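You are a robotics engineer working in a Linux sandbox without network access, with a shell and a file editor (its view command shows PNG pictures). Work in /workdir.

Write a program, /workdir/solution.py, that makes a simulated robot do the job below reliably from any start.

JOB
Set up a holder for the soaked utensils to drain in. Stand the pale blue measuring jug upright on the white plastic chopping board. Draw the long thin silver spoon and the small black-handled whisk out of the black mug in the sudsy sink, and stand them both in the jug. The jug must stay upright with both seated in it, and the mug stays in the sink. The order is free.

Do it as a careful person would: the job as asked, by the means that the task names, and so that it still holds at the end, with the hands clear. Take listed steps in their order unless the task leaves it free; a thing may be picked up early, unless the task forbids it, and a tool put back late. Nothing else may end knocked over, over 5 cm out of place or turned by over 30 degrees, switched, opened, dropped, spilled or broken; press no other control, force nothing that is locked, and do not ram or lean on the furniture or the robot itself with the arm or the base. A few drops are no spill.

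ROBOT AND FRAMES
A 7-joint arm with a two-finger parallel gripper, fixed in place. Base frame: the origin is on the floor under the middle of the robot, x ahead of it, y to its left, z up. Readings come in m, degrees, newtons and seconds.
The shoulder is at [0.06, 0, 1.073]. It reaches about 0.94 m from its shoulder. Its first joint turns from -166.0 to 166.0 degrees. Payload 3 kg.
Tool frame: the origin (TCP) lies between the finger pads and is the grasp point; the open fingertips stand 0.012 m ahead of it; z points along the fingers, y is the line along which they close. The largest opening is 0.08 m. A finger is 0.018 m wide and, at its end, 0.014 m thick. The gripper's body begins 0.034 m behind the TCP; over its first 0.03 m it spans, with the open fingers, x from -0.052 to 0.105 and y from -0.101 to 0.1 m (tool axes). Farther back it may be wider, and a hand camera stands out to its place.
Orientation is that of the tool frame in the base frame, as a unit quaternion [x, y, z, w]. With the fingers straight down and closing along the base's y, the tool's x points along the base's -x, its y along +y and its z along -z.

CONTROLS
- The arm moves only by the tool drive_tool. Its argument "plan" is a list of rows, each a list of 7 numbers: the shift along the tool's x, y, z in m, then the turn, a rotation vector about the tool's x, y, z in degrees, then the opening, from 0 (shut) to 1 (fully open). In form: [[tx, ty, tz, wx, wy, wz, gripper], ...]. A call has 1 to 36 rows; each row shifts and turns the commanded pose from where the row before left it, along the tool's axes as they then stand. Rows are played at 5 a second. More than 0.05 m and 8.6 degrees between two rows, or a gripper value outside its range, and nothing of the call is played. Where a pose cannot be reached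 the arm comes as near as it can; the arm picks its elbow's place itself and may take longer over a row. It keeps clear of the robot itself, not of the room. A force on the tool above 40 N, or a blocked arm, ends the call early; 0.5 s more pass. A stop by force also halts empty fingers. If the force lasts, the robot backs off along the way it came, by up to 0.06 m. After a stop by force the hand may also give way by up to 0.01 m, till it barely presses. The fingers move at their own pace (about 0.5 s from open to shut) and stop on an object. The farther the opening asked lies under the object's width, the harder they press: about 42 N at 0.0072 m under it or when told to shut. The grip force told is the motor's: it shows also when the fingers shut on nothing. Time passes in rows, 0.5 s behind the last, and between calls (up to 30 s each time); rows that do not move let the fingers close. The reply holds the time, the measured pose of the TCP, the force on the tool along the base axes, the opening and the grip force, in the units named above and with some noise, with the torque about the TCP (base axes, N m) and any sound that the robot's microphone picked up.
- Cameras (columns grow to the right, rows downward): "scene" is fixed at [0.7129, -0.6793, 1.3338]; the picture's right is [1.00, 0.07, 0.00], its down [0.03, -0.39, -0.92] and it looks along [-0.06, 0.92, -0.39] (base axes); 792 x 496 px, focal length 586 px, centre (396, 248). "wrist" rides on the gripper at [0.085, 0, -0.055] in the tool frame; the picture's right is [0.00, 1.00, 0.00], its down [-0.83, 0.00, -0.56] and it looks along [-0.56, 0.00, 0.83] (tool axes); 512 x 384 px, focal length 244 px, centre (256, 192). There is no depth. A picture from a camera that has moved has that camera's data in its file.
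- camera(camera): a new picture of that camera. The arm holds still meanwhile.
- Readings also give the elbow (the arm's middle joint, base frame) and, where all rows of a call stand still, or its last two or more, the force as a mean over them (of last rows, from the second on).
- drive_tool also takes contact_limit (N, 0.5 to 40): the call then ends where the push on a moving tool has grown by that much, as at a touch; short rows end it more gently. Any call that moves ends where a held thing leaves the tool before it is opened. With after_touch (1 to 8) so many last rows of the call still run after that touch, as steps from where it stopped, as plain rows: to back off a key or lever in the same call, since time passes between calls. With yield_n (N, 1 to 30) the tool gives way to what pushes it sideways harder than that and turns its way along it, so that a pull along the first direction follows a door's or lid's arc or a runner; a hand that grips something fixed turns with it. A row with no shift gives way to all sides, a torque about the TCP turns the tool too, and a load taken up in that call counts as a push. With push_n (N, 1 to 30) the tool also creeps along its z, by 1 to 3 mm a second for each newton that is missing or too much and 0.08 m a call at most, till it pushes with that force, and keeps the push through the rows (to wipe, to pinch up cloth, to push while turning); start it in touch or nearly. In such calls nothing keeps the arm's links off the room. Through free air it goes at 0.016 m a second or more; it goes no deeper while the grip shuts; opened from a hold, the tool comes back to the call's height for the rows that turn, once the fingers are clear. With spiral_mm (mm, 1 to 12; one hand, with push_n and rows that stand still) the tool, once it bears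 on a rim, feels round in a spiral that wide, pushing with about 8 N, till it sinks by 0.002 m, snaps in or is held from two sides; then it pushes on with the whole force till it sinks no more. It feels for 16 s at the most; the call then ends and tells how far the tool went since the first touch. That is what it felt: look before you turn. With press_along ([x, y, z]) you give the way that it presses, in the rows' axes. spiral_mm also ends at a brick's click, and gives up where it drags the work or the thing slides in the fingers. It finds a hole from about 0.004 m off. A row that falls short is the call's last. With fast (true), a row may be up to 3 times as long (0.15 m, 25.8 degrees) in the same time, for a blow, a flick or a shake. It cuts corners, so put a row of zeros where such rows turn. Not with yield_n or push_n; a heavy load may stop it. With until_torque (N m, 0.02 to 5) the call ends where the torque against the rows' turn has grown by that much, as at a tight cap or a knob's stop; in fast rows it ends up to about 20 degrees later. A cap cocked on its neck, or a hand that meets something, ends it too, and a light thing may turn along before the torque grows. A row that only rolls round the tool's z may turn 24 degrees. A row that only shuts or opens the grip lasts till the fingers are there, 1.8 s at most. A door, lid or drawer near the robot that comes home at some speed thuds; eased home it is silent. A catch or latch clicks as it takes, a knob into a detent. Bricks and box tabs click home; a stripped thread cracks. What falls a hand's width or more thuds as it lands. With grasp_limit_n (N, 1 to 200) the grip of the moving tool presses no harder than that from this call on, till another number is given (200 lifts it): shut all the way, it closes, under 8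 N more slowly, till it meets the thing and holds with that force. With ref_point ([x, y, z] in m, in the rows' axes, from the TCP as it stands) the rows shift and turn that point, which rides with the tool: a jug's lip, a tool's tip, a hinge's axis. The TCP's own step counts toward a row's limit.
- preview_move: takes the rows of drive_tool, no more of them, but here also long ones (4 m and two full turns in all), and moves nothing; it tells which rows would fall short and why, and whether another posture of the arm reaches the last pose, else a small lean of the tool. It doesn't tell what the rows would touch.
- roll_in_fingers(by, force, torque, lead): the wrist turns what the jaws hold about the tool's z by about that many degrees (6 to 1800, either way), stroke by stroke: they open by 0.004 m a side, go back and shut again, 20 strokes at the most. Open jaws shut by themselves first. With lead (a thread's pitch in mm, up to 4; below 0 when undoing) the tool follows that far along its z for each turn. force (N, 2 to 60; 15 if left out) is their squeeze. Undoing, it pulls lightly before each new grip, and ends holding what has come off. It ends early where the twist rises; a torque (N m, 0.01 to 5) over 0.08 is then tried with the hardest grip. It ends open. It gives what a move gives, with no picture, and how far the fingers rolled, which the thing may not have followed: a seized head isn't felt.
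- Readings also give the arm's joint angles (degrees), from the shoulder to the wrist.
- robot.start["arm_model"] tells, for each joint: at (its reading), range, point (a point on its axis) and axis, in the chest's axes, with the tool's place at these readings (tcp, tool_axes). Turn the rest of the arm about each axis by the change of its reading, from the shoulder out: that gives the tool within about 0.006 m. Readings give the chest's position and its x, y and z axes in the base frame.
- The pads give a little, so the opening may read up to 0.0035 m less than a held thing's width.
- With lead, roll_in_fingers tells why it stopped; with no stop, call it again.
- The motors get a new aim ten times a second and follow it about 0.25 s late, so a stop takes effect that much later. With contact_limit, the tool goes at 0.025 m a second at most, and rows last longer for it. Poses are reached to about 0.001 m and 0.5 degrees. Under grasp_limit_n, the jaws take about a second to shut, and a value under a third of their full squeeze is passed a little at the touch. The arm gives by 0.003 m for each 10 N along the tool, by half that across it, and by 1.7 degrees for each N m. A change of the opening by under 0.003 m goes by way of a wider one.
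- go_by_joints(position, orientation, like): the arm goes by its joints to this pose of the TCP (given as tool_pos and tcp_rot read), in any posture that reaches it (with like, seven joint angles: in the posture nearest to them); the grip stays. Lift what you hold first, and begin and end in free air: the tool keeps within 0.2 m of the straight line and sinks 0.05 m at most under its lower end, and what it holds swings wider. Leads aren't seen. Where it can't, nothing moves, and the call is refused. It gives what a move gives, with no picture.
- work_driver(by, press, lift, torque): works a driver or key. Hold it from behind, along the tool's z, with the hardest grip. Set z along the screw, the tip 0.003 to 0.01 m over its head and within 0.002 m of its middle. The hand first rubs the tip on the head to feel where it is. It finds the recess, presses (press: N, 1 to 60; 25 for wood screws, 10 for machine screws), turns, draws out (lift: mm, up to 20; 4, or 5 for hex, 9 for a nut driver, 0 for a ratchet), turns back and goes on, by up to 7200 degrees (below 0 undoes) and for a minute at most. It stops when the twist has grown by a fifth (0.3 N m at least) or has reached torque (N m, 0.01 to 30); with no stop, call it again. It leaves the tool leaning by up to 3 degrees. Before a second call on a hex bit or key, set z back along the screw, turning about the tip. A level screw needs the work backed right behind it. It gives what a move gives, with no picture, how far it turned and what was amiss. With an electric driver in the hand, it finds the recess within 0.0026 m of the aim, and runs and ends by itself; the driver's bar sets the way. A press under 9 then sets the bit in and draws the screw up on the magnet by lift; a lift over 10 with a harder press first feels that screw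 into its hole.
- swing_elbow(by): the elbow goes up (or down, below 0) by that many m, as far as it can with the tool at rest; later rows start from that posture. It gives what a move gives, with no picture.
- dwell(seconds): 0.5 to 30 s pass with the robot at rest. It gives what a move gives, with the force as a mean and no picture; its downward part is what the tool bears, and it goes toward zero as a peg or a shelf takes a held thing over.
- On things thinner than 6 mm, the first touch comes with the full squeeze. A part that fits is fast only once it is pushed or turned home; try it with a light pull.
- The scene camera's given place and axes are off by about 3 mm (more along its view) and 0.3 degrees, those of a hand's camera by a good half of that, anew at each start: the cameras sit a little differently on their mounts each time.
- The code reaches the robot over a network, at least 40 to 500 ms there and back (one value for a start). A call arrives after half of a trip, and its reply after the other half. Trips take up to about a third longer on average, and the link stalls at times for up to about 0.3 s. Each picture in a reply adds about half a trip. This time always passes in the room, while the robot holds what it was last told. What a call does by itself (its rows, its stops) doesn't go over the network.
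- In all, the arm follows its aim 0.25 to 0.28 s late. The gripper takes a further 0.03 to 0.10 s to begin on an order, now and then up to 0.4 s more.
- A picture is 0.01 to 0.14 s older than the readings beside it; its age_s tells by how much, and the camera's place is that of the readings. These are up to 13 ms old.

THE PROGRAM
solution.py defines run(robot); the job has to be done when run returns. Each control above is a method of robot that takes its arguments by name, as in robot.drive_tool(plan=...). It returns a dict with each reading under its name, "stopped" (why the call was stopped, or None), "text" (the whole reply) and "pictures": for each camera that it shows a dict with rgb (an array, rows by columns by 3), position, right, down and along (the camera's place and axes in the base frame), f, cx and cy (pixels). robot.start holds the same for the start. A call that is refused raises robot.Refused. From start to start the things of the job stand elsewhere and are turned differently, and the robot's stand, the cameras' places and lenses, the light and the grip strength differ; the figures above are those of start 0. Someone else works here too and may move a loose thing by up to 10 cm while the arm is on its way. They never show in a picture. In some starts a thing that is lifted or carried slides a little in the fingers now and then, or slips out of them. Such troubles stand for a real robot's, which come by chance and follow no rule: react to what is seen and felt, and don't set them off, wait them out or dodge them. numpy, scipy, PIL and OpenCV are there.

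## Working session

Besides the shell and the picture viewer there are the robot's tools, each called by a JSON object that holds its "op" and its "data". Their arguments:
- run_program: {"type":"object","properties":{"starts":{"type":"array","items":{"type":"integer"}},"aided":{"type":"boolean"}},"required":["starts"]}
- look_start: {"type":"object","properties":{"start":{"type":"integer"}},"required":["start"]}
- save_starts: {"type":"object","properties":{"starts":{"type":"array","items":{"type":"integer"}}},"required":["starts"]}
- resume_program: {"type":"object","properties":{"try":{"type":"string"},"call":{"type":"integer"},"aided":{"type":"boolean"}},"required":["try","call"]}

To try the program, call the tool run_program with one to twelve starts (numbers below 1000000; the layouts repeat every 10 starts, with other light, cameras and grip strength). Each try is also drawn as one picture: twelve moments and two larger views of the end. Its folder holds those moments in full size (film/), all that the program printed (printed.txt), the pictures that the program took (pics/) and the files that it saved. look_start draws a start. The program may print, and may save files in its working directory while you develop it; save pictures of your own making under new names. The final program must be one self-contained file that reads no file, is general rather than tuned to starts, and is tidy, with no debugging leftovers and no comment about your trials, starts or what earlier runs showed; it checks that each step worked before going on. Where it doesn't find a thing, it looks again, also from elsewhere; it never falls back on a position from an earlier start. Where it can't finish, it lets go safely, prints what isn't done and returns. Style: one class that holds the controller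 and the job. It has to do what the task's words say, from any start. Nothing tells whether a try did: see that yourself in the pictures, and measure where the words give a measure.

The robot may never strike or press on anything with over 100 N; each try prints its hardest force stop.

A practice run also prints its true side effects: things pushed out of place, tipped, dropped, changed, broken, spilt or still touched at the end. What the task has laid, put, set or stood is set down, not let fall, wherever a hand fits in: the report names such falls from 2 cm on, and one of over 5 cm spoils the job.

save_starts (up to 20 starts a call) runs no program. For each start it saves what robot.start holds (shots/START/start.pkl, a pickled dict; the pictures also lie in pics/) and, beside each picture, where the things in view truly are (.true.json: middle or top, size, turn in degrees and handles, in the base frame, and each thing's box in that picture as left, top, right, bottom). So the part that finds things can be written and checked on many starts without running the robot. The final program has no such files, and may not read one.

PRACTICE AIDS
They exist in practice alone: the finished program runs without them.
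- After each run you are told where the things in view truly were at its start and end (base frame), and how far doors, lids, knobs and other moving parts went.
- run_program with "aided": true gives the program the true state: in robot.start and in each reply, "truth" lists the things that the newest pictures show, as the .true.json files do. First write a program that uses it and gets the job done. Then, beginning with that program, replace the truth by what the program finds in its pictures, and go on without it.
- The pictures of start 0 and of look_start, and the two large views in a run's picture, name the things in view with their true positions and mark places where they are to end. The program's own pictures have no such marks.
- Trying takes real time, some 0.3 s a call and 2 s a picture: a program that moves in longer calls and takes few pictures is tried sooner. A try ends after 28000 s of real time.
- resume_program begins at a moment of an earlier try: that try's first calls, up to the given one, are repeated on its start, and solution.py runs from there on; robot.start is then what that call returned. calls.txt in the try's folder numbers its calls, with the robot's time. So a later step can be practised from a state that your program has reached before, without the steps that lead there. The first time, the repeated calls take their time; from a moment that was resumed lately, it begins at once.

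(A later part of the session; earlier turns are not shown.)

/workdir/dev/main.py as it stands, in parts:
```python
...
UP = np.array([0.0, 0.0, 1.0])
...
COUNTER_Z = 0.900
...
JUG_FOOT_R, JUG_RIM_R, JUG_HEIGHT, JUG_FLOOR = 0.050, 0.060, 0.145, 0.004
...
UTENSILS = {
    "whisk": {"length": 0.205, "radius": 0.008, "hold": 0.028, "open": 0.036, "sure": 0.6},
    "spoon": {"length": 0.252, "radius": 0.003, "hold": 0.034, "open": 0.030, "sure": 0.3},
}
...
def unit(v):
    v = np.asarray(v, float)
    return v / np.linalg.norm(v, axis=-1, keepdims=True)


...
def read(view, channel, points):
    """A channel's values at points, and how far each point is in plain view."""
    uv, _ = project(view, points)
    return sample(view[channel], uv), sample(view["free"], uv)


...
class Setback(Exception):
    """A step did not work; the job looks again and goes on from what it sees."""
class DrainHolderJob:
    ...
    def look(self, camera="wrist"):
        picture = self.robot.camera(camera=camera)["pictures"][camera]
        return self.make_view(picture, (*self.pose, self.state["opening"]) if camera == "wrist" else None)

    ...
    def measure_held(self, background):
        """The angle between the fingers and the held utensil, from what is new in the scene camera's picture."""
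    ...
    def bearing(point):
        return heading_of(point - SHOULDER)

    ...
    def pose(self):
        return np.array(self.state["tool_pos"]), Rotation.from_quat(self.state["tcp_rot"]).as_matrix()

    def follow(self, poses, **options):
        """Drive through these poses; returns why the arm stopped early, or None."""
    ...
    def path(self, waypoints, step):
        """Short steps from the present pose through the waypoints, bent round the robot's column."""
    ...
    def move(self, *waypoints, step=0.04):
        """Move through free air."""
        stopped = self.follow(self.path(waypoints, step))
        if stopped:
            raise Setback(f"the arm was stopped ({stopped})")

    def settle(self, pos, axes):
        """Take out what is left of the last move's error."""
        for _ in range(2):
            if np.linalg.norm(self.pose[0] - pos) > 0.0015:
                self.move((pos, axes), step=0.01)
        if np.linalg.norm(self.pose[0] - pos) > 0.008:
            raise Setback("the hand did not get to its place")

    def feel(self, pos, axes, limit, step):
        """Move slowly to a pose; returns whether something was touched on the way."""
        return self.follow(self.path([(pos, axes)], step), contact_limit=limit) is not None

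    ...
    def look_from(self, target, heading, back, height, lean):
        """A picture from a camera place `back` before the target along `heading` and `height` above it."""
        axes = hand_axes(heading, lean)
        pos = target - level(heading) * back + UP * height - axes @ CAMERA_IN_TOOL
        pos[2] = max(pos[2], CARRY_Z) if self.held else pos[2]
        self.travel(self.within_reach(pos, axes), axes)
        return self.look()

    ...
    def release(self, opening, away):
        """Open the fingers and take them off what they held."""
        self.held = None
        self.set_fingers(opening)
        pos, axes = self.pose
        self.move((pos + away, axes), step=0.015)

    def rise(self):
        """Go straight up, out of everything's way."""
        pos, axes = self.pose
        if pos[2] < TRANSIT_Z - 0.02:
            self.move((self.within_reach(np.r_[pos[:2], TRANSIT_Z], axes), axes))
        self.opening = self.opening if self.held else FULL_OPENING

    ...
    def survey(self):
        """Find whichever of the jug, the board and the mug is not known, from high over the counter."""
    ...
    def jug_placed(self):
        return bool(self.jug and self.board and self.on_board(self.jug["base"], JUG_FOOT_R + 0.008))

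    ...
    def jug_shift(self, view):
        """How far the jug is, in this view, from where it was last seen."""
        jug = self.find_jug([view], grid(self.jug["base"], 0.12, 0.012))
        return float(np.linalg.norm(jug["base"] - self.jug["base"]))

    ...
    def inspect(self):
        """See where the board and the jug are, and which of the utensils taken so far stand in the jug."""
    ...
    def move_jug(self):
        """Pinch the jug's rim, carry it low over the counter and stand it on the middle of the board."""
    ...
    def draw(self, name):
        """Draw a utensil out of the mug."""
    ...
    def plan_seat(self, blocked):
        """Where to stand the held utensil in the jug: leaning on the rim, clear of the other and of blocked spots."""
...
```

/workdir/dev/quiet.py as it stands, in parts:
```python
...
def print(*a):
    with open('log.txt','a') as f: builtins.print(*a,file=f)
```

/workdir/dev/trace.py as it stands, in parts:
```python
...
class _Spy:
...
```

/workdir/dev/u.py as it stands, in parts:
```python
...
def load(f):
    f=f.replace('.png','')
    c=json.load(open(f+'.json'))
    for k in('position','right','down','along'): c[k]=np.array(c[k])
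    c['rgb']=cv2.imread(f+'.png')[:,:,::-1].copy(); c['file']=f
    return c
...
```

{"op": "run_program", "data": {"starts": [2,6,10,11,12,13,14,15,16,17,18,19]}}

```text
start 2: the program ran to its end; ended at 182 s after 112 calls; force stops 0; side effects: none; picture: runs/009_start2/film.png
truly, at the start (base frame, m): measuring jug middle [0.495, 0.605, 0.972], turned -21.0 degrees; plastic board middle [0.499, 0.216, 0.905], turned 180.0 degrees; long spoon middle [0.907, -0.096, 0.87], turned -158.0 degrees; small whisk middle [0.863, -0.129, 0.845], turned 84.0 degrees; sponge middle [0.73, 0.135, 0.916]; scouring pad middle [0.745, 0.255, 0.905]
truly, at the end (base frame, m): measuring jug middle [0.508, 0.203, 0.983], turned -50.0 degrees; plastic board middle [0.499, 0.216, 0.905], turned 180.0 degrees; long spoon middle [0.465, 0.257, 1.035], turned -42.0 degrees; small whisk middle [0.535, 0.203, 1.016], turned 161.0 degrees
truly, parts that move: top kitchen drawer slides from 0 (shut) to 475 (open) mm: 0 at the start, 0 to 0 on the way, 0 at the end; second kitchen drawer slides from 0 (shut) to 475 (open) mm: 0 at the start, 0 to 0 on the way, 0 at the end; hot tap turns from 0 (shut) to 80 (open) degrees: 0 at the start, 0 to 0 on the way, 0 at the end; tap spout turns from -50 (shut) to 50 (open) degrees: 50 at the start, 50 to 50 on the way, 50 at the end; cold tap turns from 0 (shut) to 80 (open) degrees: 0 at the start, 0 to 0 on the way, 0 at the end; spray bottle trigger turns from 0 (shut) to 20 (open) degrees: -0 at the start, -0 to -0 on the way, -0 at the end
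Done: the jug stands on the board with the whisk and the spoon in it.

start 6: the program ran to its end; ended at 178 s after 101 calls; force stops 0; side effects: none; picture: runs/009_start6/film.png
truly, at the start (base frame, m): measuring jug middle [0.408, 0.574, 0.972], turned -94.0 degrees; plastic board middle [0.435, 0.178, 0.905], turned 93.0 degrees; long spoon middle [0.857, -0.146, 0.87], turned -158.0 degrees; small whisk middle [0.813, -0.178, 0.845], turned 84.0 degrees
truly, at the end (base frame, m): measuring jug middle [0.422, 0.166, 0.983], turned -127.0 degrees; plastic board middle [0.435, 0.178, 0.905], turned 93.0 degrees; long spoon middle [0.466, 0.22, 1.034], turned -147.0 degrees; small whisk middle [0.462, 0.166, 1.013], turned 168.0 degrees
truly, parts that move: top kitchen drawer slides from 0 (shut) to 475 (open) mm: 0 at the start, 0 to 0 on the way, 0 at the end; hot tap turns from 0 (shut) to 80 (open) degrees: 0 at the start, 0 to 0 on the way, 0 at the end; tap spout turns from -50 (shut) to 50 (open) degrees: 50 at the start, 50 to 50 on the way, 50 at the end; cold tap turns from 0 (shut) to 80 (open) degrees: 0 at the start, 0 to 0 on the way, 0 at the end
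Done: the jug stands on the board with the whisk and the spoon in it.

start 10: the program ran to its end; ended at 191 s after 110 calls; force stops 0; side effects: none; picture: runs/009_start10/film.png
truly, at the start (base frame, m): measuring jug middle [0.519, 0.529, 0.972], turned 37.0 degrees; plastic board middle [0.5, 0.235, 0.905], turned 103.0 degrees; long spoon middle [0.907, -0.096, 0.87], turned -158.0 degrees; small whisk middle [0.863, -0.129, 0.845], turned 84.0 degrees; sponge middle [0.73, 0.135, 0.916]; scouring pad middle [0.745, 0.255, 0.905]
truly, at the end (base frame, m): measuring jug middle [0.514, 0.236, 0.983], turned 16.0 degrees; plastic board middle [0.5, 0.235, 0.905], turned 103.0 degrees; long spoon middle [0.537, 0.241, 1.027], turned -164.0 degrees; small whisk middle [0.536, 0.221, 1.015], turned 165.0 degrees
truly, parts that move: top kitchen drawer slides from 0 (shut) to 475 (open) mm: 0 at the start, 0 to 0 on the way, 0 at the end; second kitchen drawer slides from 0 (shut) to 475 (open) mm: 0 at the start, 0 to 0 on the way, 0 at the end; hot tap turns from 0 (shut) to 80 (open) degrees: 0 at the start, 0 to 0 on the way, 0 at the end; tap spout turns from -50 (shut) to 50 (open) degrees: 50 at the start, 50 to 50 on the way, 50 at the end; cold tap turns from 0 (shut) to 80 (open) degrees: 0 at the start, 0 to 0 on the way, 0 at the end; spray bottle trigger turns from 0 (shut) to 20 (open) degrees: -0 at the start, -0 to -0 on the way, -0 at the end
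Done: the jug stands on the board with the whisk and the spoon in it.

start 11: the program ran to its end; ended at 209 s after 105 calls; force stops 0; side effects: none; picture: runs/009_start11/film.png
truly, at the start (base frame, m): measuring jug middle [0.411, 0.747, 0.972], turned 121.0 degrees; plastic board middle [0.416, 0.314, 0.905], turned 88.0 degrees; long spoon middle [0.857, -0.096, 0.87], turned -158.0 degrees; small whisk middle [0.813, -0.129, 0.845], turned 84.0 degrees; sponge middle [0.68, 0.135, 0.916]; scouring pad middle [0.695, 0.255, 0.905]
truly, at the end (base frame, m): measuring jug middle [0.407, 0.326, 0.983], turned 98.0 degrees; plastic board middle [0.416, 0.314, 0.905], turned 88.0 degrees; long spoon middle [0.438, 0.325, 1.02], turned -173.0 degrees; small whisk middle [0.424, 0.306, 1.003], turned -165.0 degrees
truly, parts that move: top kitchen drawer slides from 0 (shut) to 475 (open) mm: 0 at the start, 0 to 0 on the way, 0 at the end; hot tap turns from 0 (shut) to 80 (open) degrees: 0 at the start, 0 to 0 on the way, 0 at the end; tap spout turns from -50 (shut) to 50 (open) degrees: 50 at the start, 50 to 50 on the way, 50 at the end; cold tap turns from 0 (shut) to 80 (open) degrees: 0 at the start, 0 to 0 on the way, 0 at the end; spray bottle trigger turns from 0 (shut) to 20 (open) degrees: -0 at the start, -0 to -0 on the way, -0 at the end
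Done: the jug stands on the board with the whisk and the spoon in it.

start 12: the program ran to its end; ended at 190 s after 105 calls; force stops 0; side effects: none; picture: runs/009_start12/film.png
truly, at the start (base frame, m): measuring jug middle [0.495, 0.605, 0.972], turned -21.0 degrees; plastic board middle [0.499, 0.216, 0.905], turned 180.0 degrees; long spoon middle [0.907, -0.096, 0.87], turned -158.0 degrees; jug top [0.481, 0.61, 0.904], turned -21.0 degrees; small whisk middle [0.863, -0.129, 0.845], turned 84.0 degrees; sponge middle [0.73, 0.135, 0.916]; scouring pad middle [0.745, 0.255, 0.905]
truly, at the end (base frame, m): measuring jug middle [0.507, 0.204, 0.983], turned -48.0 degrees; plastic board middle [0.499, 0.216, 0.905], turned 180.0 degrees; long spoon middle [0.529, 0.225, 1.024], turned -164.0 degrees; jug top [0.497, 0.215, 0.915], turned -48.0 degrees; small whisk middle [0.534, 0.198, 1.016], turned 146.0 degrees
truly, parts that move: top kitchen drawer slides from 0 (shut) to 475 (open) mm: 0 at the start, 0 to 0 on the way, 0 at the end; hot tap turns from 0 (shut) to 80 (open) degrees: 0 at the start, 0 to 0 on the way, 0 at the end; tap spout turns from -50 (shut) to 50 (open) degrees: 50 at the start, 50 to 50 on the way, 50 at the end; cold tap turns from 0 (shut) to 80 (open) degrees: 0 at the start, 0 to 0 on the way, 0 at the end
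Done: the jug stands on the board with the whisk and the spoon in it.

start 13: the program ran to its end; ended at 234 s after 124 calls; force stops 0; side effects: none; picture: runs/009_start13/film.png
truly, at the start (base frame, m): measuring jug middle [0.391, 0.8, 0.972], turned 142.0 degrees; plastic board middle [0.43, 0.44, 0.905], turned -90.0 degrees; long spoon middle [0.807, 0.154, 0.87], turned -158.0 degrees; small whisk middle [0.763, 0.122, 0.845], turned 84.0 degrees; tap spout middle [0.84, -0.187, 1.127], turned to 50.0 degrees (shut -50.0, open 50.0); bowl middle [0.741, -0.015, 0.882], turned -90.0 degrees; bowl middle [0.741, -0.015, 0.854], turned -90.0 degrees
truly, at the end (base frame, m): measuring jug middle [0.421, 0.452, 0.983], turned 132.0 degrees; plastic board middle [0.43, 0.44, 0.905], turned -90.0 degrees; long spoon middle [0.389, 0.463, 1.038], turned -10.0 degrees; small whisk middle [0.469, 0.444, 1.016], turned -177.0 degrees; sponge middle [0.63, 0.385, 0.916]
truly, parts that move: tap spout turns from -50 (shut) to 50 (open) degrees: 50 at the start, 50 to 50 on the way, 50 at the end; top kitchen drawer slides from 0 (shut) to 475 (open) mm: 0 at the start, 0 to 0 on the way, 0 at the end; second kitchen drawer slides from 0 (shut) to 475 (open) mm: 0 at the start, 0 to 0 on the way, 0 at the end; hot tap turns from 0 (shut) to 80 (open) degrees: 0 at the start, 0 to 0 on the way, 0 at the end; cold tap turns from 0 (shut) to 80 (open) degrees: 0 at the start, 0 to 0 on the way, 0 at the end; spray bottle trigger turns from 0 (shut) to 20 (open) degrees: -0 at the start, -0 to -0 on the way, -0 at the end
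Looking again, as the jug has been moved.
Done: the jug stands on the board with the whisk and the spoon in it.

start 14: the program ran to its end; ended at 222 s after 113 calls; force stops 0; side effects: none; picture: runs/009_start14/film.png
truly, at the start (base frame, m): measuring jug middle [0.341, 0.752, 0.972], turned -2.0 degrees; plastic board middle [0.343, 0.552, 0.905], turned -177.0 degrees; long spoon middle [0.757, 0.204, 0.87], turned -158.0 degrees; small whisk middle [0.713, 0.171, 0.845], turned 84.0 degrees; sponge middle [0.58, 0.435, 0.916]
truly, at the end (base frame, m): measuring jug middle [0.355, 0.551, 0.983], turned -10.0 degrees; plastic board middle [0.343, 0.552, 0.905], turned -177.0 degrees; long spoon middle [0.285, 0.565, 1.037], turned -4.0 degrees; small whisk middle [0.337, 0.542, 1.003], turned 69.0 degrees; sponge middle [0.58, 0.435, 0.916]; scouring pad middle [0.595, 0.555, 0.905]
truly, parts that move: top kitchen drawer slides from 0 (shut) to 475 (open) mm: 0 at the start, 0 to 0 on the way, 0 at the end; second kitchen drawer slides from 0 (shut) to 475 (open) mm: 0 at the start, 0 to 0 on the way, 0 at the end; hot tap turns from 0 (shut) to 80 (open) degrees: 0 at the start, 0 to 0 on the way, 0 at the end; tap spout turns from -50 (shut) to 50 (open) degrees: 50 at the start, 50 to 50 on the way, 50 at the end; cold tap turns from 0 (shut) to 80 (open) degrees: 0 at the start, 0 to 0 on the way, 0 at the end; spray bottle trigger turns from 0 (shut) to 20 (open) degrees: -0 at the start, -0 to -0 on the way, -0 at the end
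Done: the jug stands on the board with the whisk and the spoon in it.

start 15: the program ran to its end; ended at 241 s after 139 calls; force stops 0; side effects: none; picture: runs/009_start15/film.png
truly, at the start (base frame, m): measuring jug middle [0.497, 0.506, 0.972], turned 94.0 degrees; plastic board middle [0.532, 0.231, 0.905], turned -97.0 degrees; long spoon middle [0.907, -0.096, 0.87], turned -158.0 degrees; small whisk middle [0.863, -0.129, 0.845], turned 84.0 degrees
truly, at the end (base frame, m): measuring jug middle [0.538, 0.248, 0.983], turned 75.0 degrees; plastic board middle [0.532, 0.231, 0.905], turned -97.0 degrees; long spoon middle [0.522, 0.185, 1.026], turned 76.0 degrees; small whisk middle [0.574, 0.224, 1.017], turned 151.0 degrees; scouring pad middle [0.745, 0.255, 0.905]; sponge middle [0.73, 0.135, 0.916]
truly, parts that move: top kitchen drawer slides from 0 (shut) to 475 (open) mm: 0 at the start, 0 to 0 on the way, 0 at the end; second kitchen drawer slides from 0 (shut) to 475 (open) mm: 0 at the start, 0 to 0 on the way, 0 at the end; hot tap turns from 0 (shut) to 80 (open) degrees: 0 at the start, 0 to 0 on the way, 0 at the end; tap spout turns from -50 (shut) to 50 (open) degrees: 50 at the start, 50 to 50 on the way, 50 at the end; cold tap turns from 0 (shut) to 80 (open) degrees: 0 at the start, 0 to 0 on the way, 0 at the end; spray bottle trigger turns from 0 (shut) to 20 (open) degrees: -0 at the start, -0 to -0 on the way, -0 at the end
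Looking again, as the jug has slipped out of the fingers.
Done: the jug stands on the board with the whisk and the spoon in it.

start 16: the program ran to its end; ended at 231 s after 124 calls; force stops 0; side effects: none; picture: runs/009_start16/film.png
truly, at the start (base frame, m): measuring jug middle [0.408, 0.574, 0.972], turned -94.0 degrees; plastic board middle [0.435, 0.178, 0.905], turned 93.0 degrees; long spoon middle [0.857, -0.146, 0.87], turned -158.0 degrees; small whisk middle [0.813, -0.178, 0.845], turned 84.0 degrees
truly, at the end (base frame, m): measuring jug middle [0.43, 0.167, 0.983], turned -121.0 degrees; plastic board middle [0.435, 0.178, 0.905], turned 93.0 degrees; long spoon middle [0.409, 0.22, 1.041], turned -72.0 degrees; small whisk middle [0.477, 0.171, 1.016], turned 154.0 degrees
truly, parts that move: top kitchen drawer slides from 0 (shut) to 475 (open) mm: 0 at the start, 0 to 0 on the way, 0 at the end; second kitchen drawer slides from 0 (shut) to 475 (open) mm: 0 at the start, 0 to 0 on the way, 0 at the end; hot tap turns from 0 (shut) to 80 (open) degrees: 0 at the start, 0 to 0 on the way, 0 at the end; tap spout turns from -50 (shut) to 50 (open) degrees: 50 at the start, 50 to 50 on the way, 50 at the end; cold tap turns from 0 (shut) to 80 (open) degrees: 0 at the start, 0 to 0 on the way, 0 at the end; spray bottle trigger turns from 0 (shut) to 20 (open) degrees: -0 at the start, -0 to -0 on the way, -0 at the end
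Looking again, as the jug has been moved.
Done: the jug stands on the board with the whisk and the spoon in it.

start 17: the program ran to its end; ended at 202 s after 119 calls; force stops 0; side effects: none; picture: runs/009_start17/film.png
truly, at the start (base frame, m): measuring jug middle [0.782, 0.035, 0.972], turned 154.0 degrees; plastic board middle [0.476, -0.199, 0.905], turned -124.0 degrees; long spoon middle [0.538, -0.745, 0.87], turned 157.0 degrees; small whisk middle [0.484, -0.736, 0.845], turned 39.0 degrees
truly, at the end (base frame, m): measuring jug middle [0.467, -0.187, 0.983], turned 126.0 degrees; plastic board middle [0.476, -0.199, 0.905], turned -124.0 degrees; long spoon middle [0.509, -0.167, 1.039], turned -116.0 degrees; small whisk middle [0.486, -0.212, 1.0], turned 126.0 degrees
truly, parts that move: hot tap turns from 0 (shut) to 80 (open) degrees: 0 at the start, 0 to 0 on the way, 0 at the end; tap spout turns from -50 (shut) to 50 (open) degrees: 50 at the start, 50 to 50 on the way, 50 at the end; cold tap turns from 0 (shut) to 80 (open) degrees: 0 at the start, 0 to 0 on the way, 0 at the end; top kitchen drawer slides from 0 (shut) to 475 (open) mm: 0 at the start, 0 to 0 on the way, 0 at the end
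Done: the jug stands on the board with the whisk and the spoon in it.

start 18: the program ran to its end; ended at 211 s after 107 calls; force stops 0; side effects: none; picture: runs/009_start18/film.png
truly, at the start (base frame, m): measuring jug middle [0.816, 0.079, 0.972], turned 61.0 degrees; plastic board middle [0.581, -0.146, 0.905], turned 38.0 degrees; long spoon middle [0.609, -0.674, 0.87], turned 157.0 degrees; jug top [0.809, 0.067, 0.904], turned 61.0 degrees; small whisk middle [0.555, -0.666, 0.845], turned 39.0 degrees
truly, at the end (base frame, m): measuring jug middle [0.592, -0.139, 0.983], turned 41.0 degrees; plastic board middle [0.581, -0.146, 0.905], turned 38.0 degrees; long spoon middle [0.58, -0.102, 1.038], turned -90.0 degrees; small whisk middle [0.567, -0.163, 1.004], turned 1.0 degrees
truly, parts that move: top kitchen drawer slides from 0 (shut) to 475 (open) mm: 0 at the start, 0 to 0 on the way, 0 at the end; second kitchen drawer slides from 0 (shut) to 475 (open) mm: 0 at the start, 0 to 0 on the way, 0 at the end; hot tap turns from 0 (shut) to 80 (open) degrees: 0 at the start, 0 to 0 on the way, 0 at the end; tap spout turns from -50 (shut) to 50 (open) degrees: 50 at the start, 50 to 50 on the way, 50 at the end; cold tap turns from 0 (shut) to 80 (open) degrees: 0 at the start, 0 to 0 on the way, 0 at the end; spray bottle trigger turns from 0 (shut) to 20 (open) degrees: -0 at the start, -0 to -0 on the way, -0 at the end
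Done: the jug stands on the board with the whisk and the spoon in it.

start 19: the program ran to its end; ended at 335 s after 197 calls; force stops 0; side effects: none; picture: runs/009_start19/film.png
truly, at the start (base frame, m): measuring jug middle [-0.002, 0.745, 0.972], turned 141.0 degrees; plastic board middle [0.174, 0.492, 0.905], turned -50.0 degrees; long spoon middle [0.674, 0.538, 0.87], turned -113.0 degrees; small whisk middle [0.666, 0.484, 0.845], turned 129.0 degrees; sponge middle [0.385, 0.576, 0.916]; scouring pad middle [0.311, 0.672, 0.905]; side plate middle [0.191, 0.806, 0.91], turned -45.0 degrees
truly, at the end (base frame, m): measuring jug middle [0.161, 0.503, 0.983], turned 122.0 degrees; plastic board middle [0.174, 0.492, 0.905], turned -50.0 degrees; long spoon middle [0.674, 0.538, 0.87], turned -113.0 degrees; small whisk middle [0.407, 0.526, 0.909], turned -145.0 degrees; sink stopper middle [0.764, 0.537, 0.92], turned -37.0 degrees; enamel dish middle [0.721, 0.664, 0.925], turned -25.0 degrees; sponge middle [0.385, 0.576, 0.916]; mug middle [0.633, 0.493, 0.798], turned -117.0 degrees; bowl middle [0.747, 0.372, 0.882], turned -45.0 degrees; hot tap middle [0.849, 0.494, 0.96], turned to 0.0 degrees (shut 0.0, open 80.0); bowl middle [0.747, 0.372, 0.854], turned -45.0 degrees; bowl middle [0.747, 0.372, 0.826], turned -45.0 degrees; washing-up liquid middle [0.643, 0.806, 1.012], turned -37.0 degrees; scouring pad middle [0.311, 0.672, 0.905]; spray bottle middle [0.534, 0.902, 1.035], turned -60.0 degrees; tap spout middle [0.938, 0.321, 1.127], turned to 50.0 degrees (shut -50.0, open 50.0)
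truly, parts that move: top kitchen drawer slides from 0 (shut) to 475 (open) mm: 0 at the start, 0 to 0 on the way, 0 at the end; second kitchen drawer slides from 0 (shut) to 475 (open) mm: 0 at the start, 0 to 0 on the way, 0 at the end; hot tap turns from 0 (shut) to 80 (open) degrees: 0 at the start, 0 to 0 on the way, 0 at the end; tap spout turns from -50 (shut) to 50 (open) degrees: 50 at the start, 50 to 50 on the way, 50 at the end; cold tap turns from 0 (shut) to 80 (open) degrees: 0 at the start, 0 to 0 on the way, 0 at the end; spray bottle trigger turns from 0 (shut) to 20 (open) degrees: -0 at the start, -0 to -0 on the way, -0 at the end
Looking again, as the whisk has slipped out of the fingers.
Looking again, as the whisk is not in the mug.
Looking again, as the whisk is not in the mug.
Looking again, as the whisk is not in the mug.
Looking again, as the whisk is not in the mug.
Looking again, as the whisk is not in the mug.
Not done: the whisk is not standing in the jug; the spoon is not standing in the jug.
```

```bash
cd /workdir/runs; grep -n -B12 -A3 "slipped" 009_start19/log.txt | cut -c1-330 | head -24; echo; grep -B6 -A1 "slipped" 009_start15/log.txt | cut -c1-330| head -9; grep jug_shift 009_start{6,13,16}/log.txt
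```

```text
70-  plan_draw whisk -> ([0.6874, 0.4647, 0.9025] z[0.08, -0.04, -1.0]y[0.62, 0.78, 0.02] 35 0.01346) [0.8s]
71-47 drive_tool 12  t 83.1 [0.6848, 0.4675, 0.9502] F [-0.1, -0.6, 0.8] T [0.01, 0.0, -0.01] o 0.0364 0.1 q [49, 52, -19, 60, 11, 68, 72]  
72-48 drive_tool 1  t 84.1 [0.6837, 0.4663, 0.9539] F [0.2, 0.8, -0.5] T [0.03, 0.01, 0.0] o 0.0364 0.0 q [49, 51, -19, 61, 11, 67, 71]  
73-49 drive_tool 1  t 85.1 [0.6825, 0.4658, 0.9523] F [-0.2, 1.0, -0.2] T [0.01, -0.03, -0.03] o 0.0364 0.0 q [49, 51, -19, 62, 11, 67, 72]  
74-50 drive_tool 11 {'contact_limit': 3.5} t 88.1 [0.687, 0.4647, 0.9017] F [0.6, 0.5, -0.5] T [-0.02, 0.0, 0.02] o 0.0364 0.2 q [48, 55, -18, 62, 12, 63, 71]  
75-51 drive_tool 1  t 89.3 [0.6869, 0.4648, 0.9019] F [1.0, -0.2, 0.9] T [0.01, -0.02, -0.02] o 0.0148 31.6 q [48, 54, -18, 62, 12, 63, 71]  
76-  grip whisk -> True [0.0s]
77-52 drive_tool 24 {'contact_limit': 8.0} t 95.0 [0.687, 0.4648, 1.0163] F [0.3, -0.1, 0.4] T [-0.02, -0.02, -0.01] o 0.0148 31.6 q [47, 50, -18, 54, 10, 76, 72]  
78-53 drive_tool 4  t 96.6 [0.6674, 0.4504, 1.1131] F [0.0, -0.5, -0.9] T [-0.01, -0.07, -0.01] o 0.0148 32.2 q [47, 43, -18, 51, 8, 85, 71]  
79-  draw whisk -> None [2.2s]
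80-54 camera scene
81-55 drive_tool 20  t 101.7 [0.215, 0.4431, 1.336] F [-0.8, -1.1, 1.3] T [0.05, -0.03, -0.03] o 0.0 23.1 q [75, -19, -3, 102, -2, 87, 14] stopped in row 19: the held thing left the tool; the commanded pose is now the measured one ['heard: thud, thud']
82:  seat RAISED Setback('the whisk has slipped out of the fingers')
83:  advance RAISED Setback('the whisk has slipped out of the fingers')
84-56 drive_tool 4  t 103.3 [0.1697, 0.4774, 1.2617] F [0.4, -1.0, 0.9] T [0.08, -0.03, -0.01] o 0.0799 0.0 q [78, -5, -1, 94, 0, 101, 0]  
85-57 camera wrist
86-  find_board -> {top=[0.17, 0.494, 0.911] heading=129.5 score=0.8486} [0.5s]

  jug_shift -> 0.001 [0.1s]
26 drive_tool 8 {'contact_limit': 4.0} t 38.9 [0.458, 0.5331, 1.0288] F [-0.5, -0.5, 0.3] T [-0.03, 0.03, 0.01] o 0.0402 0.0 q [32, 25, 26, 93, -16, 66, 15]  
27 drive_tool 1  t 40.1 [0.458, 0.533, 1.029] F [-0.4, -1.4, 0.2] T [0.01, -0.03, -0.01] o 0.004 30.0 q [32, 25, 26, 93, -16, 66, 15]  
  grip jug -> True [0.0s]
28 drive_tool 4  t 41.7 [0.4577, 0.5337, 1.0602] F [-0.4, 0.5, -1.0] T [0.04, 0.07, 0.01] o 0.004 29.7 q [32, 24, 26, 90, -15, 70, 14]  
29 drive_tool 16  t 43.9 [0.474, 0.4581, 1.0593] F [1.9, -0.9, 0.2] T [0.06, 0.09, -0.01] o 0.0 23.5 q [26, 14, 25, 103, -11, 65, 14] stopped in row 8: the held thing left the tool; the commanded pose is now the measured one 
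  move_jug RAISED Setback('the jug has slipped out of the fingers')
  advance RAISED Setback('the jug has slipped out of the fingers')
30 drive_tool 5  t 45.7 [0.4736, 0.4627, 1.2481] F [0.7, -0.5, -0.5] T [0.02, 0.02, -0.02] o 0.0 23.4 q [28, 14, 26, 75, -10, 93, 12]  
009_start6/log.txt:  jug_shift -> 0.001 [0.1s]
009_start6/log.txt:  jug_shift -> 0.0005 [0.1s]
009_start6/log.txt:  jug_shift -> 0.0007071 [0.1s]
009_start6/log.txt:  jug_shift -> 0.0007071 [0.1s]
009_start13/log.txt:  jug_shift -> 0.08009 [0.1s]
009_start13/log.txt:  jug_shift -> 0.001 [0.1s]
009_start13/log.txt:  jug_shift -> 0.0005 [0.1s]
009_start13/log.txt:  jug_shift -> 0 [0.1s]
009_start13/log.txt:  jug_shift -> 0 [0.1s]
009_start16/log.txt:  jug_shift -> 0.06625 [0.1s]
009_start16/log.txt:  jug_shift -> 0.0005 [0.1s]
009_start16/log.txt:  jug_shift -> 0.0005 [0.1s]
009_start16/log.txt:  jug_shift -> 2.776e-17 [0.1s]
009_start16/log.txt:  jug_shift -> 0.001118 [0.1s]
```

View /workdir/runs/009_start19/film.png

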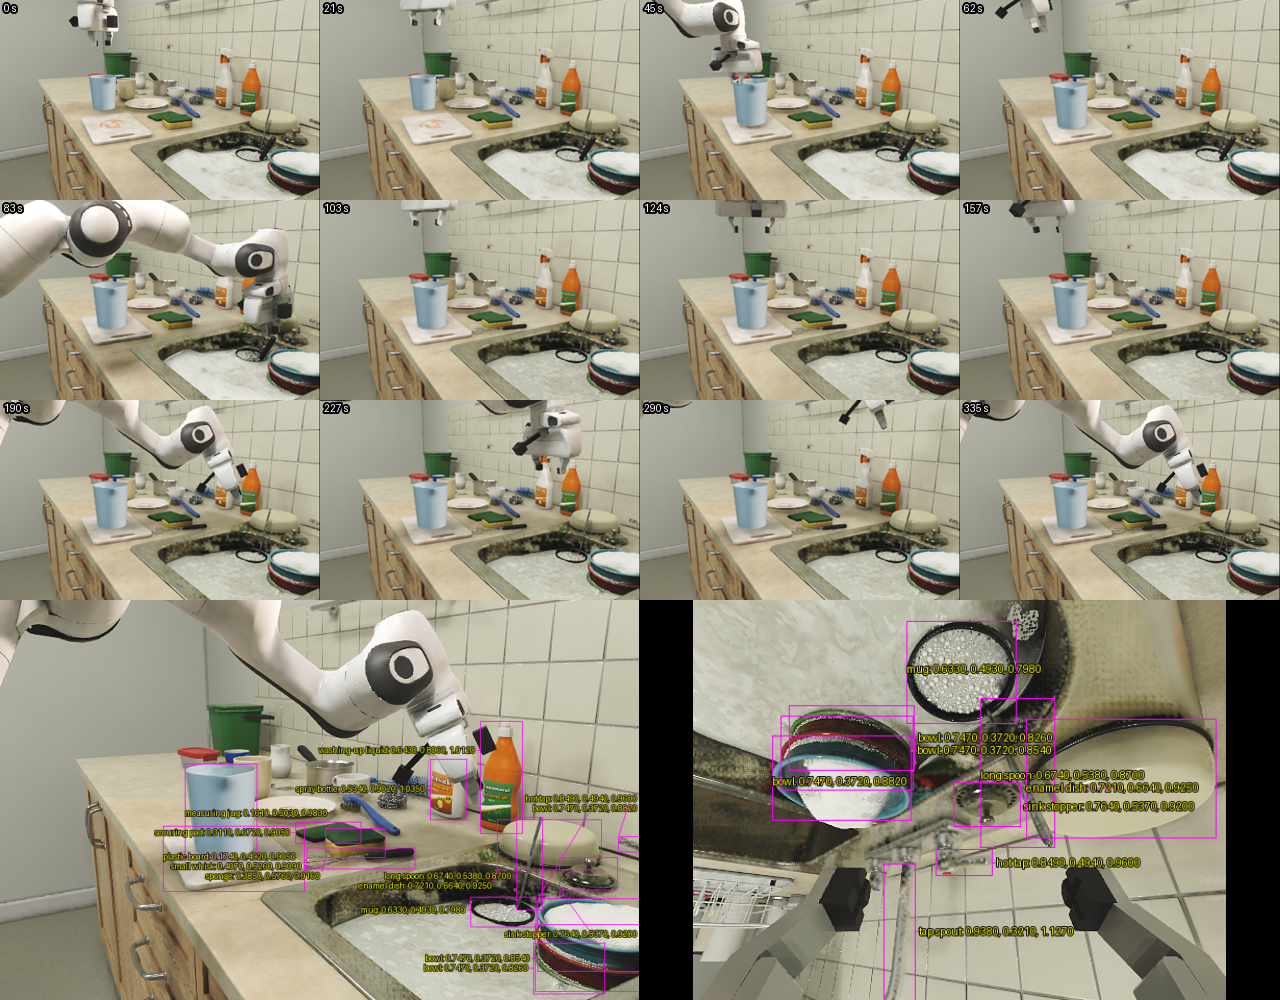

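```bash
cd /workdir/dev; cat > summ.py <<'E'
import sys,re,glob
for d in sorted(glob.glob('/workdir/runs/'+sys.argv[1]+'*')):
    L=open(d+'/log.txt').read().split('\n'); out=[]; zs=None
    for l in L:
        if 'plan_draw' in l or 'plan_pick' in l: out.append('\n   '+l.split()[1][:5]+' '+' '.join(l.split(')')[0].split(']')[-1].split()[:3]))
        elif 'plan_seat' in l and 'RAISED' not in l:
            zs=float(re.findall(r'\(\[.*?, .*?, (.*?)\]',l)[0]); last=l.split(')')[0].split(']')[-1].split()
        elif 'measure_held' in l: out.append('m'+l.split('->')[1].split('[')[0].strip())
        elif 'contact_limit' in l and "2.5" in l.split('t ')[0]+l[:45]:
            z=float(re.findall(r' t [\d.]+ \[.*?, .*?, (.*?)\]',l)[0]); st='stopped' in l
            if zs and (st or z<zs): out.append(f"dz={1000*(z-zs):.0f}{'c' if st else ''}{last}")
        if 'heard' in l: out.append('<'+l.split('heard:')[1].strip("'] ")+'>')
        if 'RAISED' in l and 'advance' in l: out.append('!'+l.split('Setback')[-1][:50])
    sc=re.findall(r'find_standing (\w+).*score=([-\d.e]+)','\n'.join(L))
    js=[float(x) for x in re.findall(r'find_jug.*score=([\d.]+)','\n'.join(L))]
    bs=[float(x) for x in re.findall(r'find_board.*score=([\d.]+)','\n'.join(L))]
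    print(d.split('/')[-1],'jugmin %.2f boardmin %.2f'%(min(js),min(bs)),' '.join(a[0]+b[1:4] for a,b in sc),' '.join(out).replace("'",""))
E
python3 summ.py 009; python3 -c "
import pickle;s=pickle.load(open('/workdir/shots/0/start.pkl','rb'));print([(j['at'],j['range']) for j in s['arm_model']['joints']] if 'joints' in s['arm_model'] else s['arm_model'])"
```

```text
009_start10 jugmin 0.35 boardmin 0.83 s.44 w.86 w.95 s.45 s.49 w.95 
   whisk 35 0.003254 m(31.75 0.9477 8.5) m(32 0.9423 7.5) dz=-4c[0.01507, -45, 0, 0.012, 0] 
   spoon 55 0.02 m(55 0.4935 4) dz=-4c[0.03527, 60, 0, 0.006, 0.02]
009_start11 jugmin 0.37 boardmin 0.82 w.86 s.41 w.98 s.45 w.89 s.51 
   whisk 35 0.01678 m(35 0.6876 15.5) dz=2c[0.015, -45, 0, 0.012, 0] 
   spoon 35 0.02 m(37 0.8377 5) dz=-2c[0.05824, 90, 0, 0.024, 0]
009_start12 jugmin 0.49 boardmin 0.92 s.44 w.89 w.90 s.43 s.48 w.90 
   whisk 35 0.002438 m(35 0.6115 6.5) dz=-4c[0.01503, -45, 0, 0.012, 0] 
   spoon 55 0.02 m(55 0.9301 5.5) dz=-3c[0.03421, 45, 0, 0.006, 0.02]
009_start13 jugmin 0.03 boardmin 0.83 s.47 w.89 w.94 s.51 s.35 w.95 !(the jug has been moved) 
   whisk 35 0.006285 m(35 0.6415 14) dz=-1c[0.01489, -45, 0, 0.012, 0] 
   spoon 35 0.02 m(39 0.8373 3) m(38.25 0.6896 3.5) dz=-4c[0.05826, 90, 0, 0.024, 0]
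009_start14 jugmin 0.42 boardmin 0.86 s.44 w.86 w.64 s.38 s.22 w.62 s.23 s.35 
   whisk 35 0.003381 m(34.19 0.5963 10) dz=-3c[0.01499, -45, 0, 0.012, 0] 
   spoon 35 0.02 m(34.75 0.8306 4.5) dz=-5c[0.05108, 90, 0, 0.024, 0]
009_start15 jugmin 0.37 boardmin 0.74 w.89 s.41 w.94 s.40 w.94 s.20 s.41 !(the jug has slipped out of the fingers) 
   whisk 35 0.004806 m(33.38 0.7532 10) dz=-0c[0.01504, -45, 0, 0.012, 0] 
   spoon 55 0.02 m(58.25 0.8026 3.5) m(59.5 0.8028 5.5) dz=1c[0.04291, 90, -15, 0.024, 0]
009_start16 jugmin 0.48 boardmin 0.78 w.87 s.47 w.94 s.51 w.94 s.45 !(the jug has been moved) 
   whisk 35 0.01607 m(35 0.8967 15.5) dz=-3c[0.01492, -45, 0, 0.012, 0] 
   spoon 40 0.02 m(40 0.4172 3.5) dz=4c[0.05897, 105, -60, 0.024, 0]
009_start17 jugmin 0.41 boardmin 0.74 w.88 s.42 w.94 s.45 w.94 s.56 
   whisk 40 0.001327 m(35.47 0.9539 9) m(36.47 0.94 6) dz=-5c[0.01497, -45, 0, 0.012, 0] 
   spoon 75 0.02 m(72.25 0.6012 4.5) m(73.5 0.6472 6.5) dz=-2c[0.02177, 60, -45, 0.024, 0]
009_start18 jugmin 0.38 boardmin 0.77 s.47 w.89 w.70 s.45 s.34 w.69 
   whisk 35 0.002942 m(35 0.8805 14.5) dz=6c[0.01471, -45, 0, 0.012, 0] 
   spoon 65 0.02 m(68 0.6384 11) m(68 0.6516 10) dz=-2c[0.04357, 105, -30, 0.024, 0]
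009_start19 jugmin 0.51 boardmin 0.79 s.41 w.85 w.09 w.14 w.03 s.39 w.38 w.09 w.13 w.03 s.43 w.37 w.09 w.14 w.03 s.42 w.37 w.09 w.13 w.03 s.41 w.37 w.09 w.13 w.03 s.41 w.38 
   whisk 35 0.01346 <thud, thud> !(the whisk has slipped out of the fingers) !(the whisk is not in the mug) !(the whisk is not in the mug) !(the whisk is not in the mug) !(the whisk is not in the mug) !(the whisk is not in the mug)
009_start2 jugmin 0.33 boardmin 0.93 w.88 s.40 w.92 s.38 w.92 s.31 
   whisk 35 0.003971 m(36.5 0.8195 10) dz=-4c[0.01502, -45, 0, 0.012, 0] 
   spoon 60 0.02 m(63 0.7051 7) m(61.75 0.7925 6.5) dz=-7c[0.05043, 90, -45, 0.024, 0]
009_start6 jugmin 0.42 boardmin 0.82 w.87 s.48 w.93 s.50 w.93 s.47 
   whisk 35 0.01691 m(35 0.3819 36) dz=0c[0.01635, -45, -30, 0.012, 0] 
   spoon 40 0.02 m(40 0.4849 11) dz=-3c[0.05824, 60, -30, 0.024, 0]
{'at': [57.99, -17.08, 2.43, 120.42, 0.74, 76.64, 60.14], 'range': [[-164.0, 164.0], [-99.0, 99.0], [-164.0, 164.0], [6.0, 174.0], [-164.0, 164.0], [-33.0, 179.0], [-209.0, 119.0]], 'point': [[0.06, 0.0, 0.0], [0.06, 0.0, 0.0], [0.0108, -0.0787, 0.3021], [0.0496, -0.0101, 0.3263], [0.2441, 0.331, 0.3178], [0.2441, 0.331, 0.3178], [0.2879, 0.4074, 0.2109]], 'axis': [[0.0, 0.0, 1.0], [-0.848, 0.53, 0.0], [-0.1557, -0.2491, 0.9559], [-0.8687, 0.4952, -0.0125], [0.4843, 0.8439, -0.231], [-0.8673, 0.4978, 0.0001], [0.0, 0.0001, -1.0]], 'slides': [False, False, False, False, False, False, False], 'tcp': [0.2879, 0.4074, 0.1109], 'tool_axes': [[-1.0, 0.0, 0.0], [0.0, 1.0, 0.0001], [0.0, 0.0001, -1.0]]}
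```

```bash
cd /workdir/dev; cat > ed.py <<'E'
class Ed:
    def __init__(s,f='/workdir/dev/main.py'): s.f=f; s.s=open(f).read()
    def rep(s,a,b,n=1):
        assert s.s.count(a)==n,(a,s.s.count(a)); s.s=s.s.replace(a,b)
    def between(s,a,b,new):
        i=s.s.index(a); j=s.s.index(b,i+1); s.s=s.s[:i]+new+s.s[j:]
    def save(s): open(s.f,'w').write(s.s)
E
python3 - <<'E'
import sys; sys.path.insert(0,'/workdir/dev')
from ed import Ed
e=Ed()
e.rep('"open": 0.036, "sure": 0.6}','"open": 0.036, "sure": 0.5}')
e.rep('if last["score"] < 0.28:','if last["score"] < 0.2:')
e.rep("for lean in range(35, 81, 5):","for lean in range(30, 81, 5):")
e.rep('''    def measure_held(self, background):''','''    def measure_held(self, view, background):''')
e.rep('''view, (pos, axes), angle = self.look("scene"), self.pose, self.held["angle"]''','''(pos, axes), angle = self.pose, self.held["angle"]''')
e.between("    def seat(self):","    # ------------------------------------------------------------------ the job",'''    def carry(self, above, axes):
        """Take the held utensil to this pose over the jug, its foot passing above whatever stands there."""
        start, base = self.pose[0], self.jug["base"]
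        height = max([above[2]] + [other["tip"][2] + 0.02 + self.held["reach"] for other in self.in_jug.values()])
        waypoints = [(np.r_[above[:2], height], axes), (above, axes)]
        if np.linalg.norm((start - base)[:2]) > 0.3:
            waypoints.insert(0, (np.r_[above[:2] + unit((start - above)[:2]) * 0.16, height], axes))
        else:
            waypoints.insert(0, (np.r_[start[:2], height], self.pose[1]))
        self.move(*waypoints, step=0.03)

    def seat(self):
        """Lower the held utensil into the jug till its foot stands on the floor, and let go."""
        name, blocked = self.held["name"], []
        background = self.look("scene")
        for _ in range(7):
            pos, axes, foot, *_ = self.plan_seat(blocked)
            above = pos + UP * (JUG_HEIGHT + 0.04)
            self.carry(above, axes)
            view = self.look("scene")
            if not self.held.get("doubted") and self.jug_shift(view) > 0.025:
                self.held["doubted"] = True
                raise Setback("the jug seems to have been moved")
            angle, self.held["angle"] = self.held["angle"], self.measure_held(view, background)[0]
            if abs(self.held["angle"] - angle) > 3.0:
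                continue
            self.settle(above, axes)
            if self.feel(pos + UP * 0.03, axes, 2.5, 0.005):
                blocked.append(foot)
                self.move((above, axes), step=0.02)
                continue
            self.feel(pos - UP * 0.012, axes, 2.5, 0.002)
            self.release(UTENSILS[name]["open"], unit(unit(pos - foot) - axes[:, 2]) * 0.06)
            return
        raise Setback(f"the {name} does not go into the jug")

''')
e.save()
E
cat > drop.py <<'E'

# ---- development: drop on purpose, then take pictures
def run(robot):
    import random
    job = DrainHolderJob(_Spy(robot))
    rnd = random.Random(int(robot.start['pictures']['scene']['rgb'].sum()))
    job.survey()
    for _ in range(4):
        try:
            job.rise(); job.inspect()
            if job.jug_placed(): break
            job.move_jug()
        except Setback: pass
    for name in UTENSILS:
        try:
            job.draw(name)
            pos, axes, *_ = job.plan_seat([])
            above = pos + UP * (JUG_HEIGHT + 0.04)
            start = job.pose[0]
            poses = job.path([(np.r_[above[:2] + unit((start - above)[:2]) * 0.16, above[2]], axes), (above, axes)], 0.03)
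            k = int(len(poses) * rnd.uniform(0.35, 0.8))
            job.follow(poses[:k]); job.held = None; job.opening = 0.05
            job.follow(poses[k:k + 3])
            print(name, 'dropped at', np.round(poses[k][0], 3), k, len(poses))
        except Setback as e: print(e)
        job.rise()
    a, b = np.r_[job.mug['rim'][:2], COUNTER_Z], np.r_[job.jug['base'][:2], COUNTER_Z]
    for t in (0.25, 0.6, 1.0):
        p = a + t * (b - a)
        job.look_from(p, job.bearing(p), 0.08, 0.40, -12)
    p = (a + b) / 2
    job.look_from(p, job.bearing(p), 0.1, 0.52, -12)
E
cat main.py trace.py drop.py > ../solution.py
```

```text
(no output)
```

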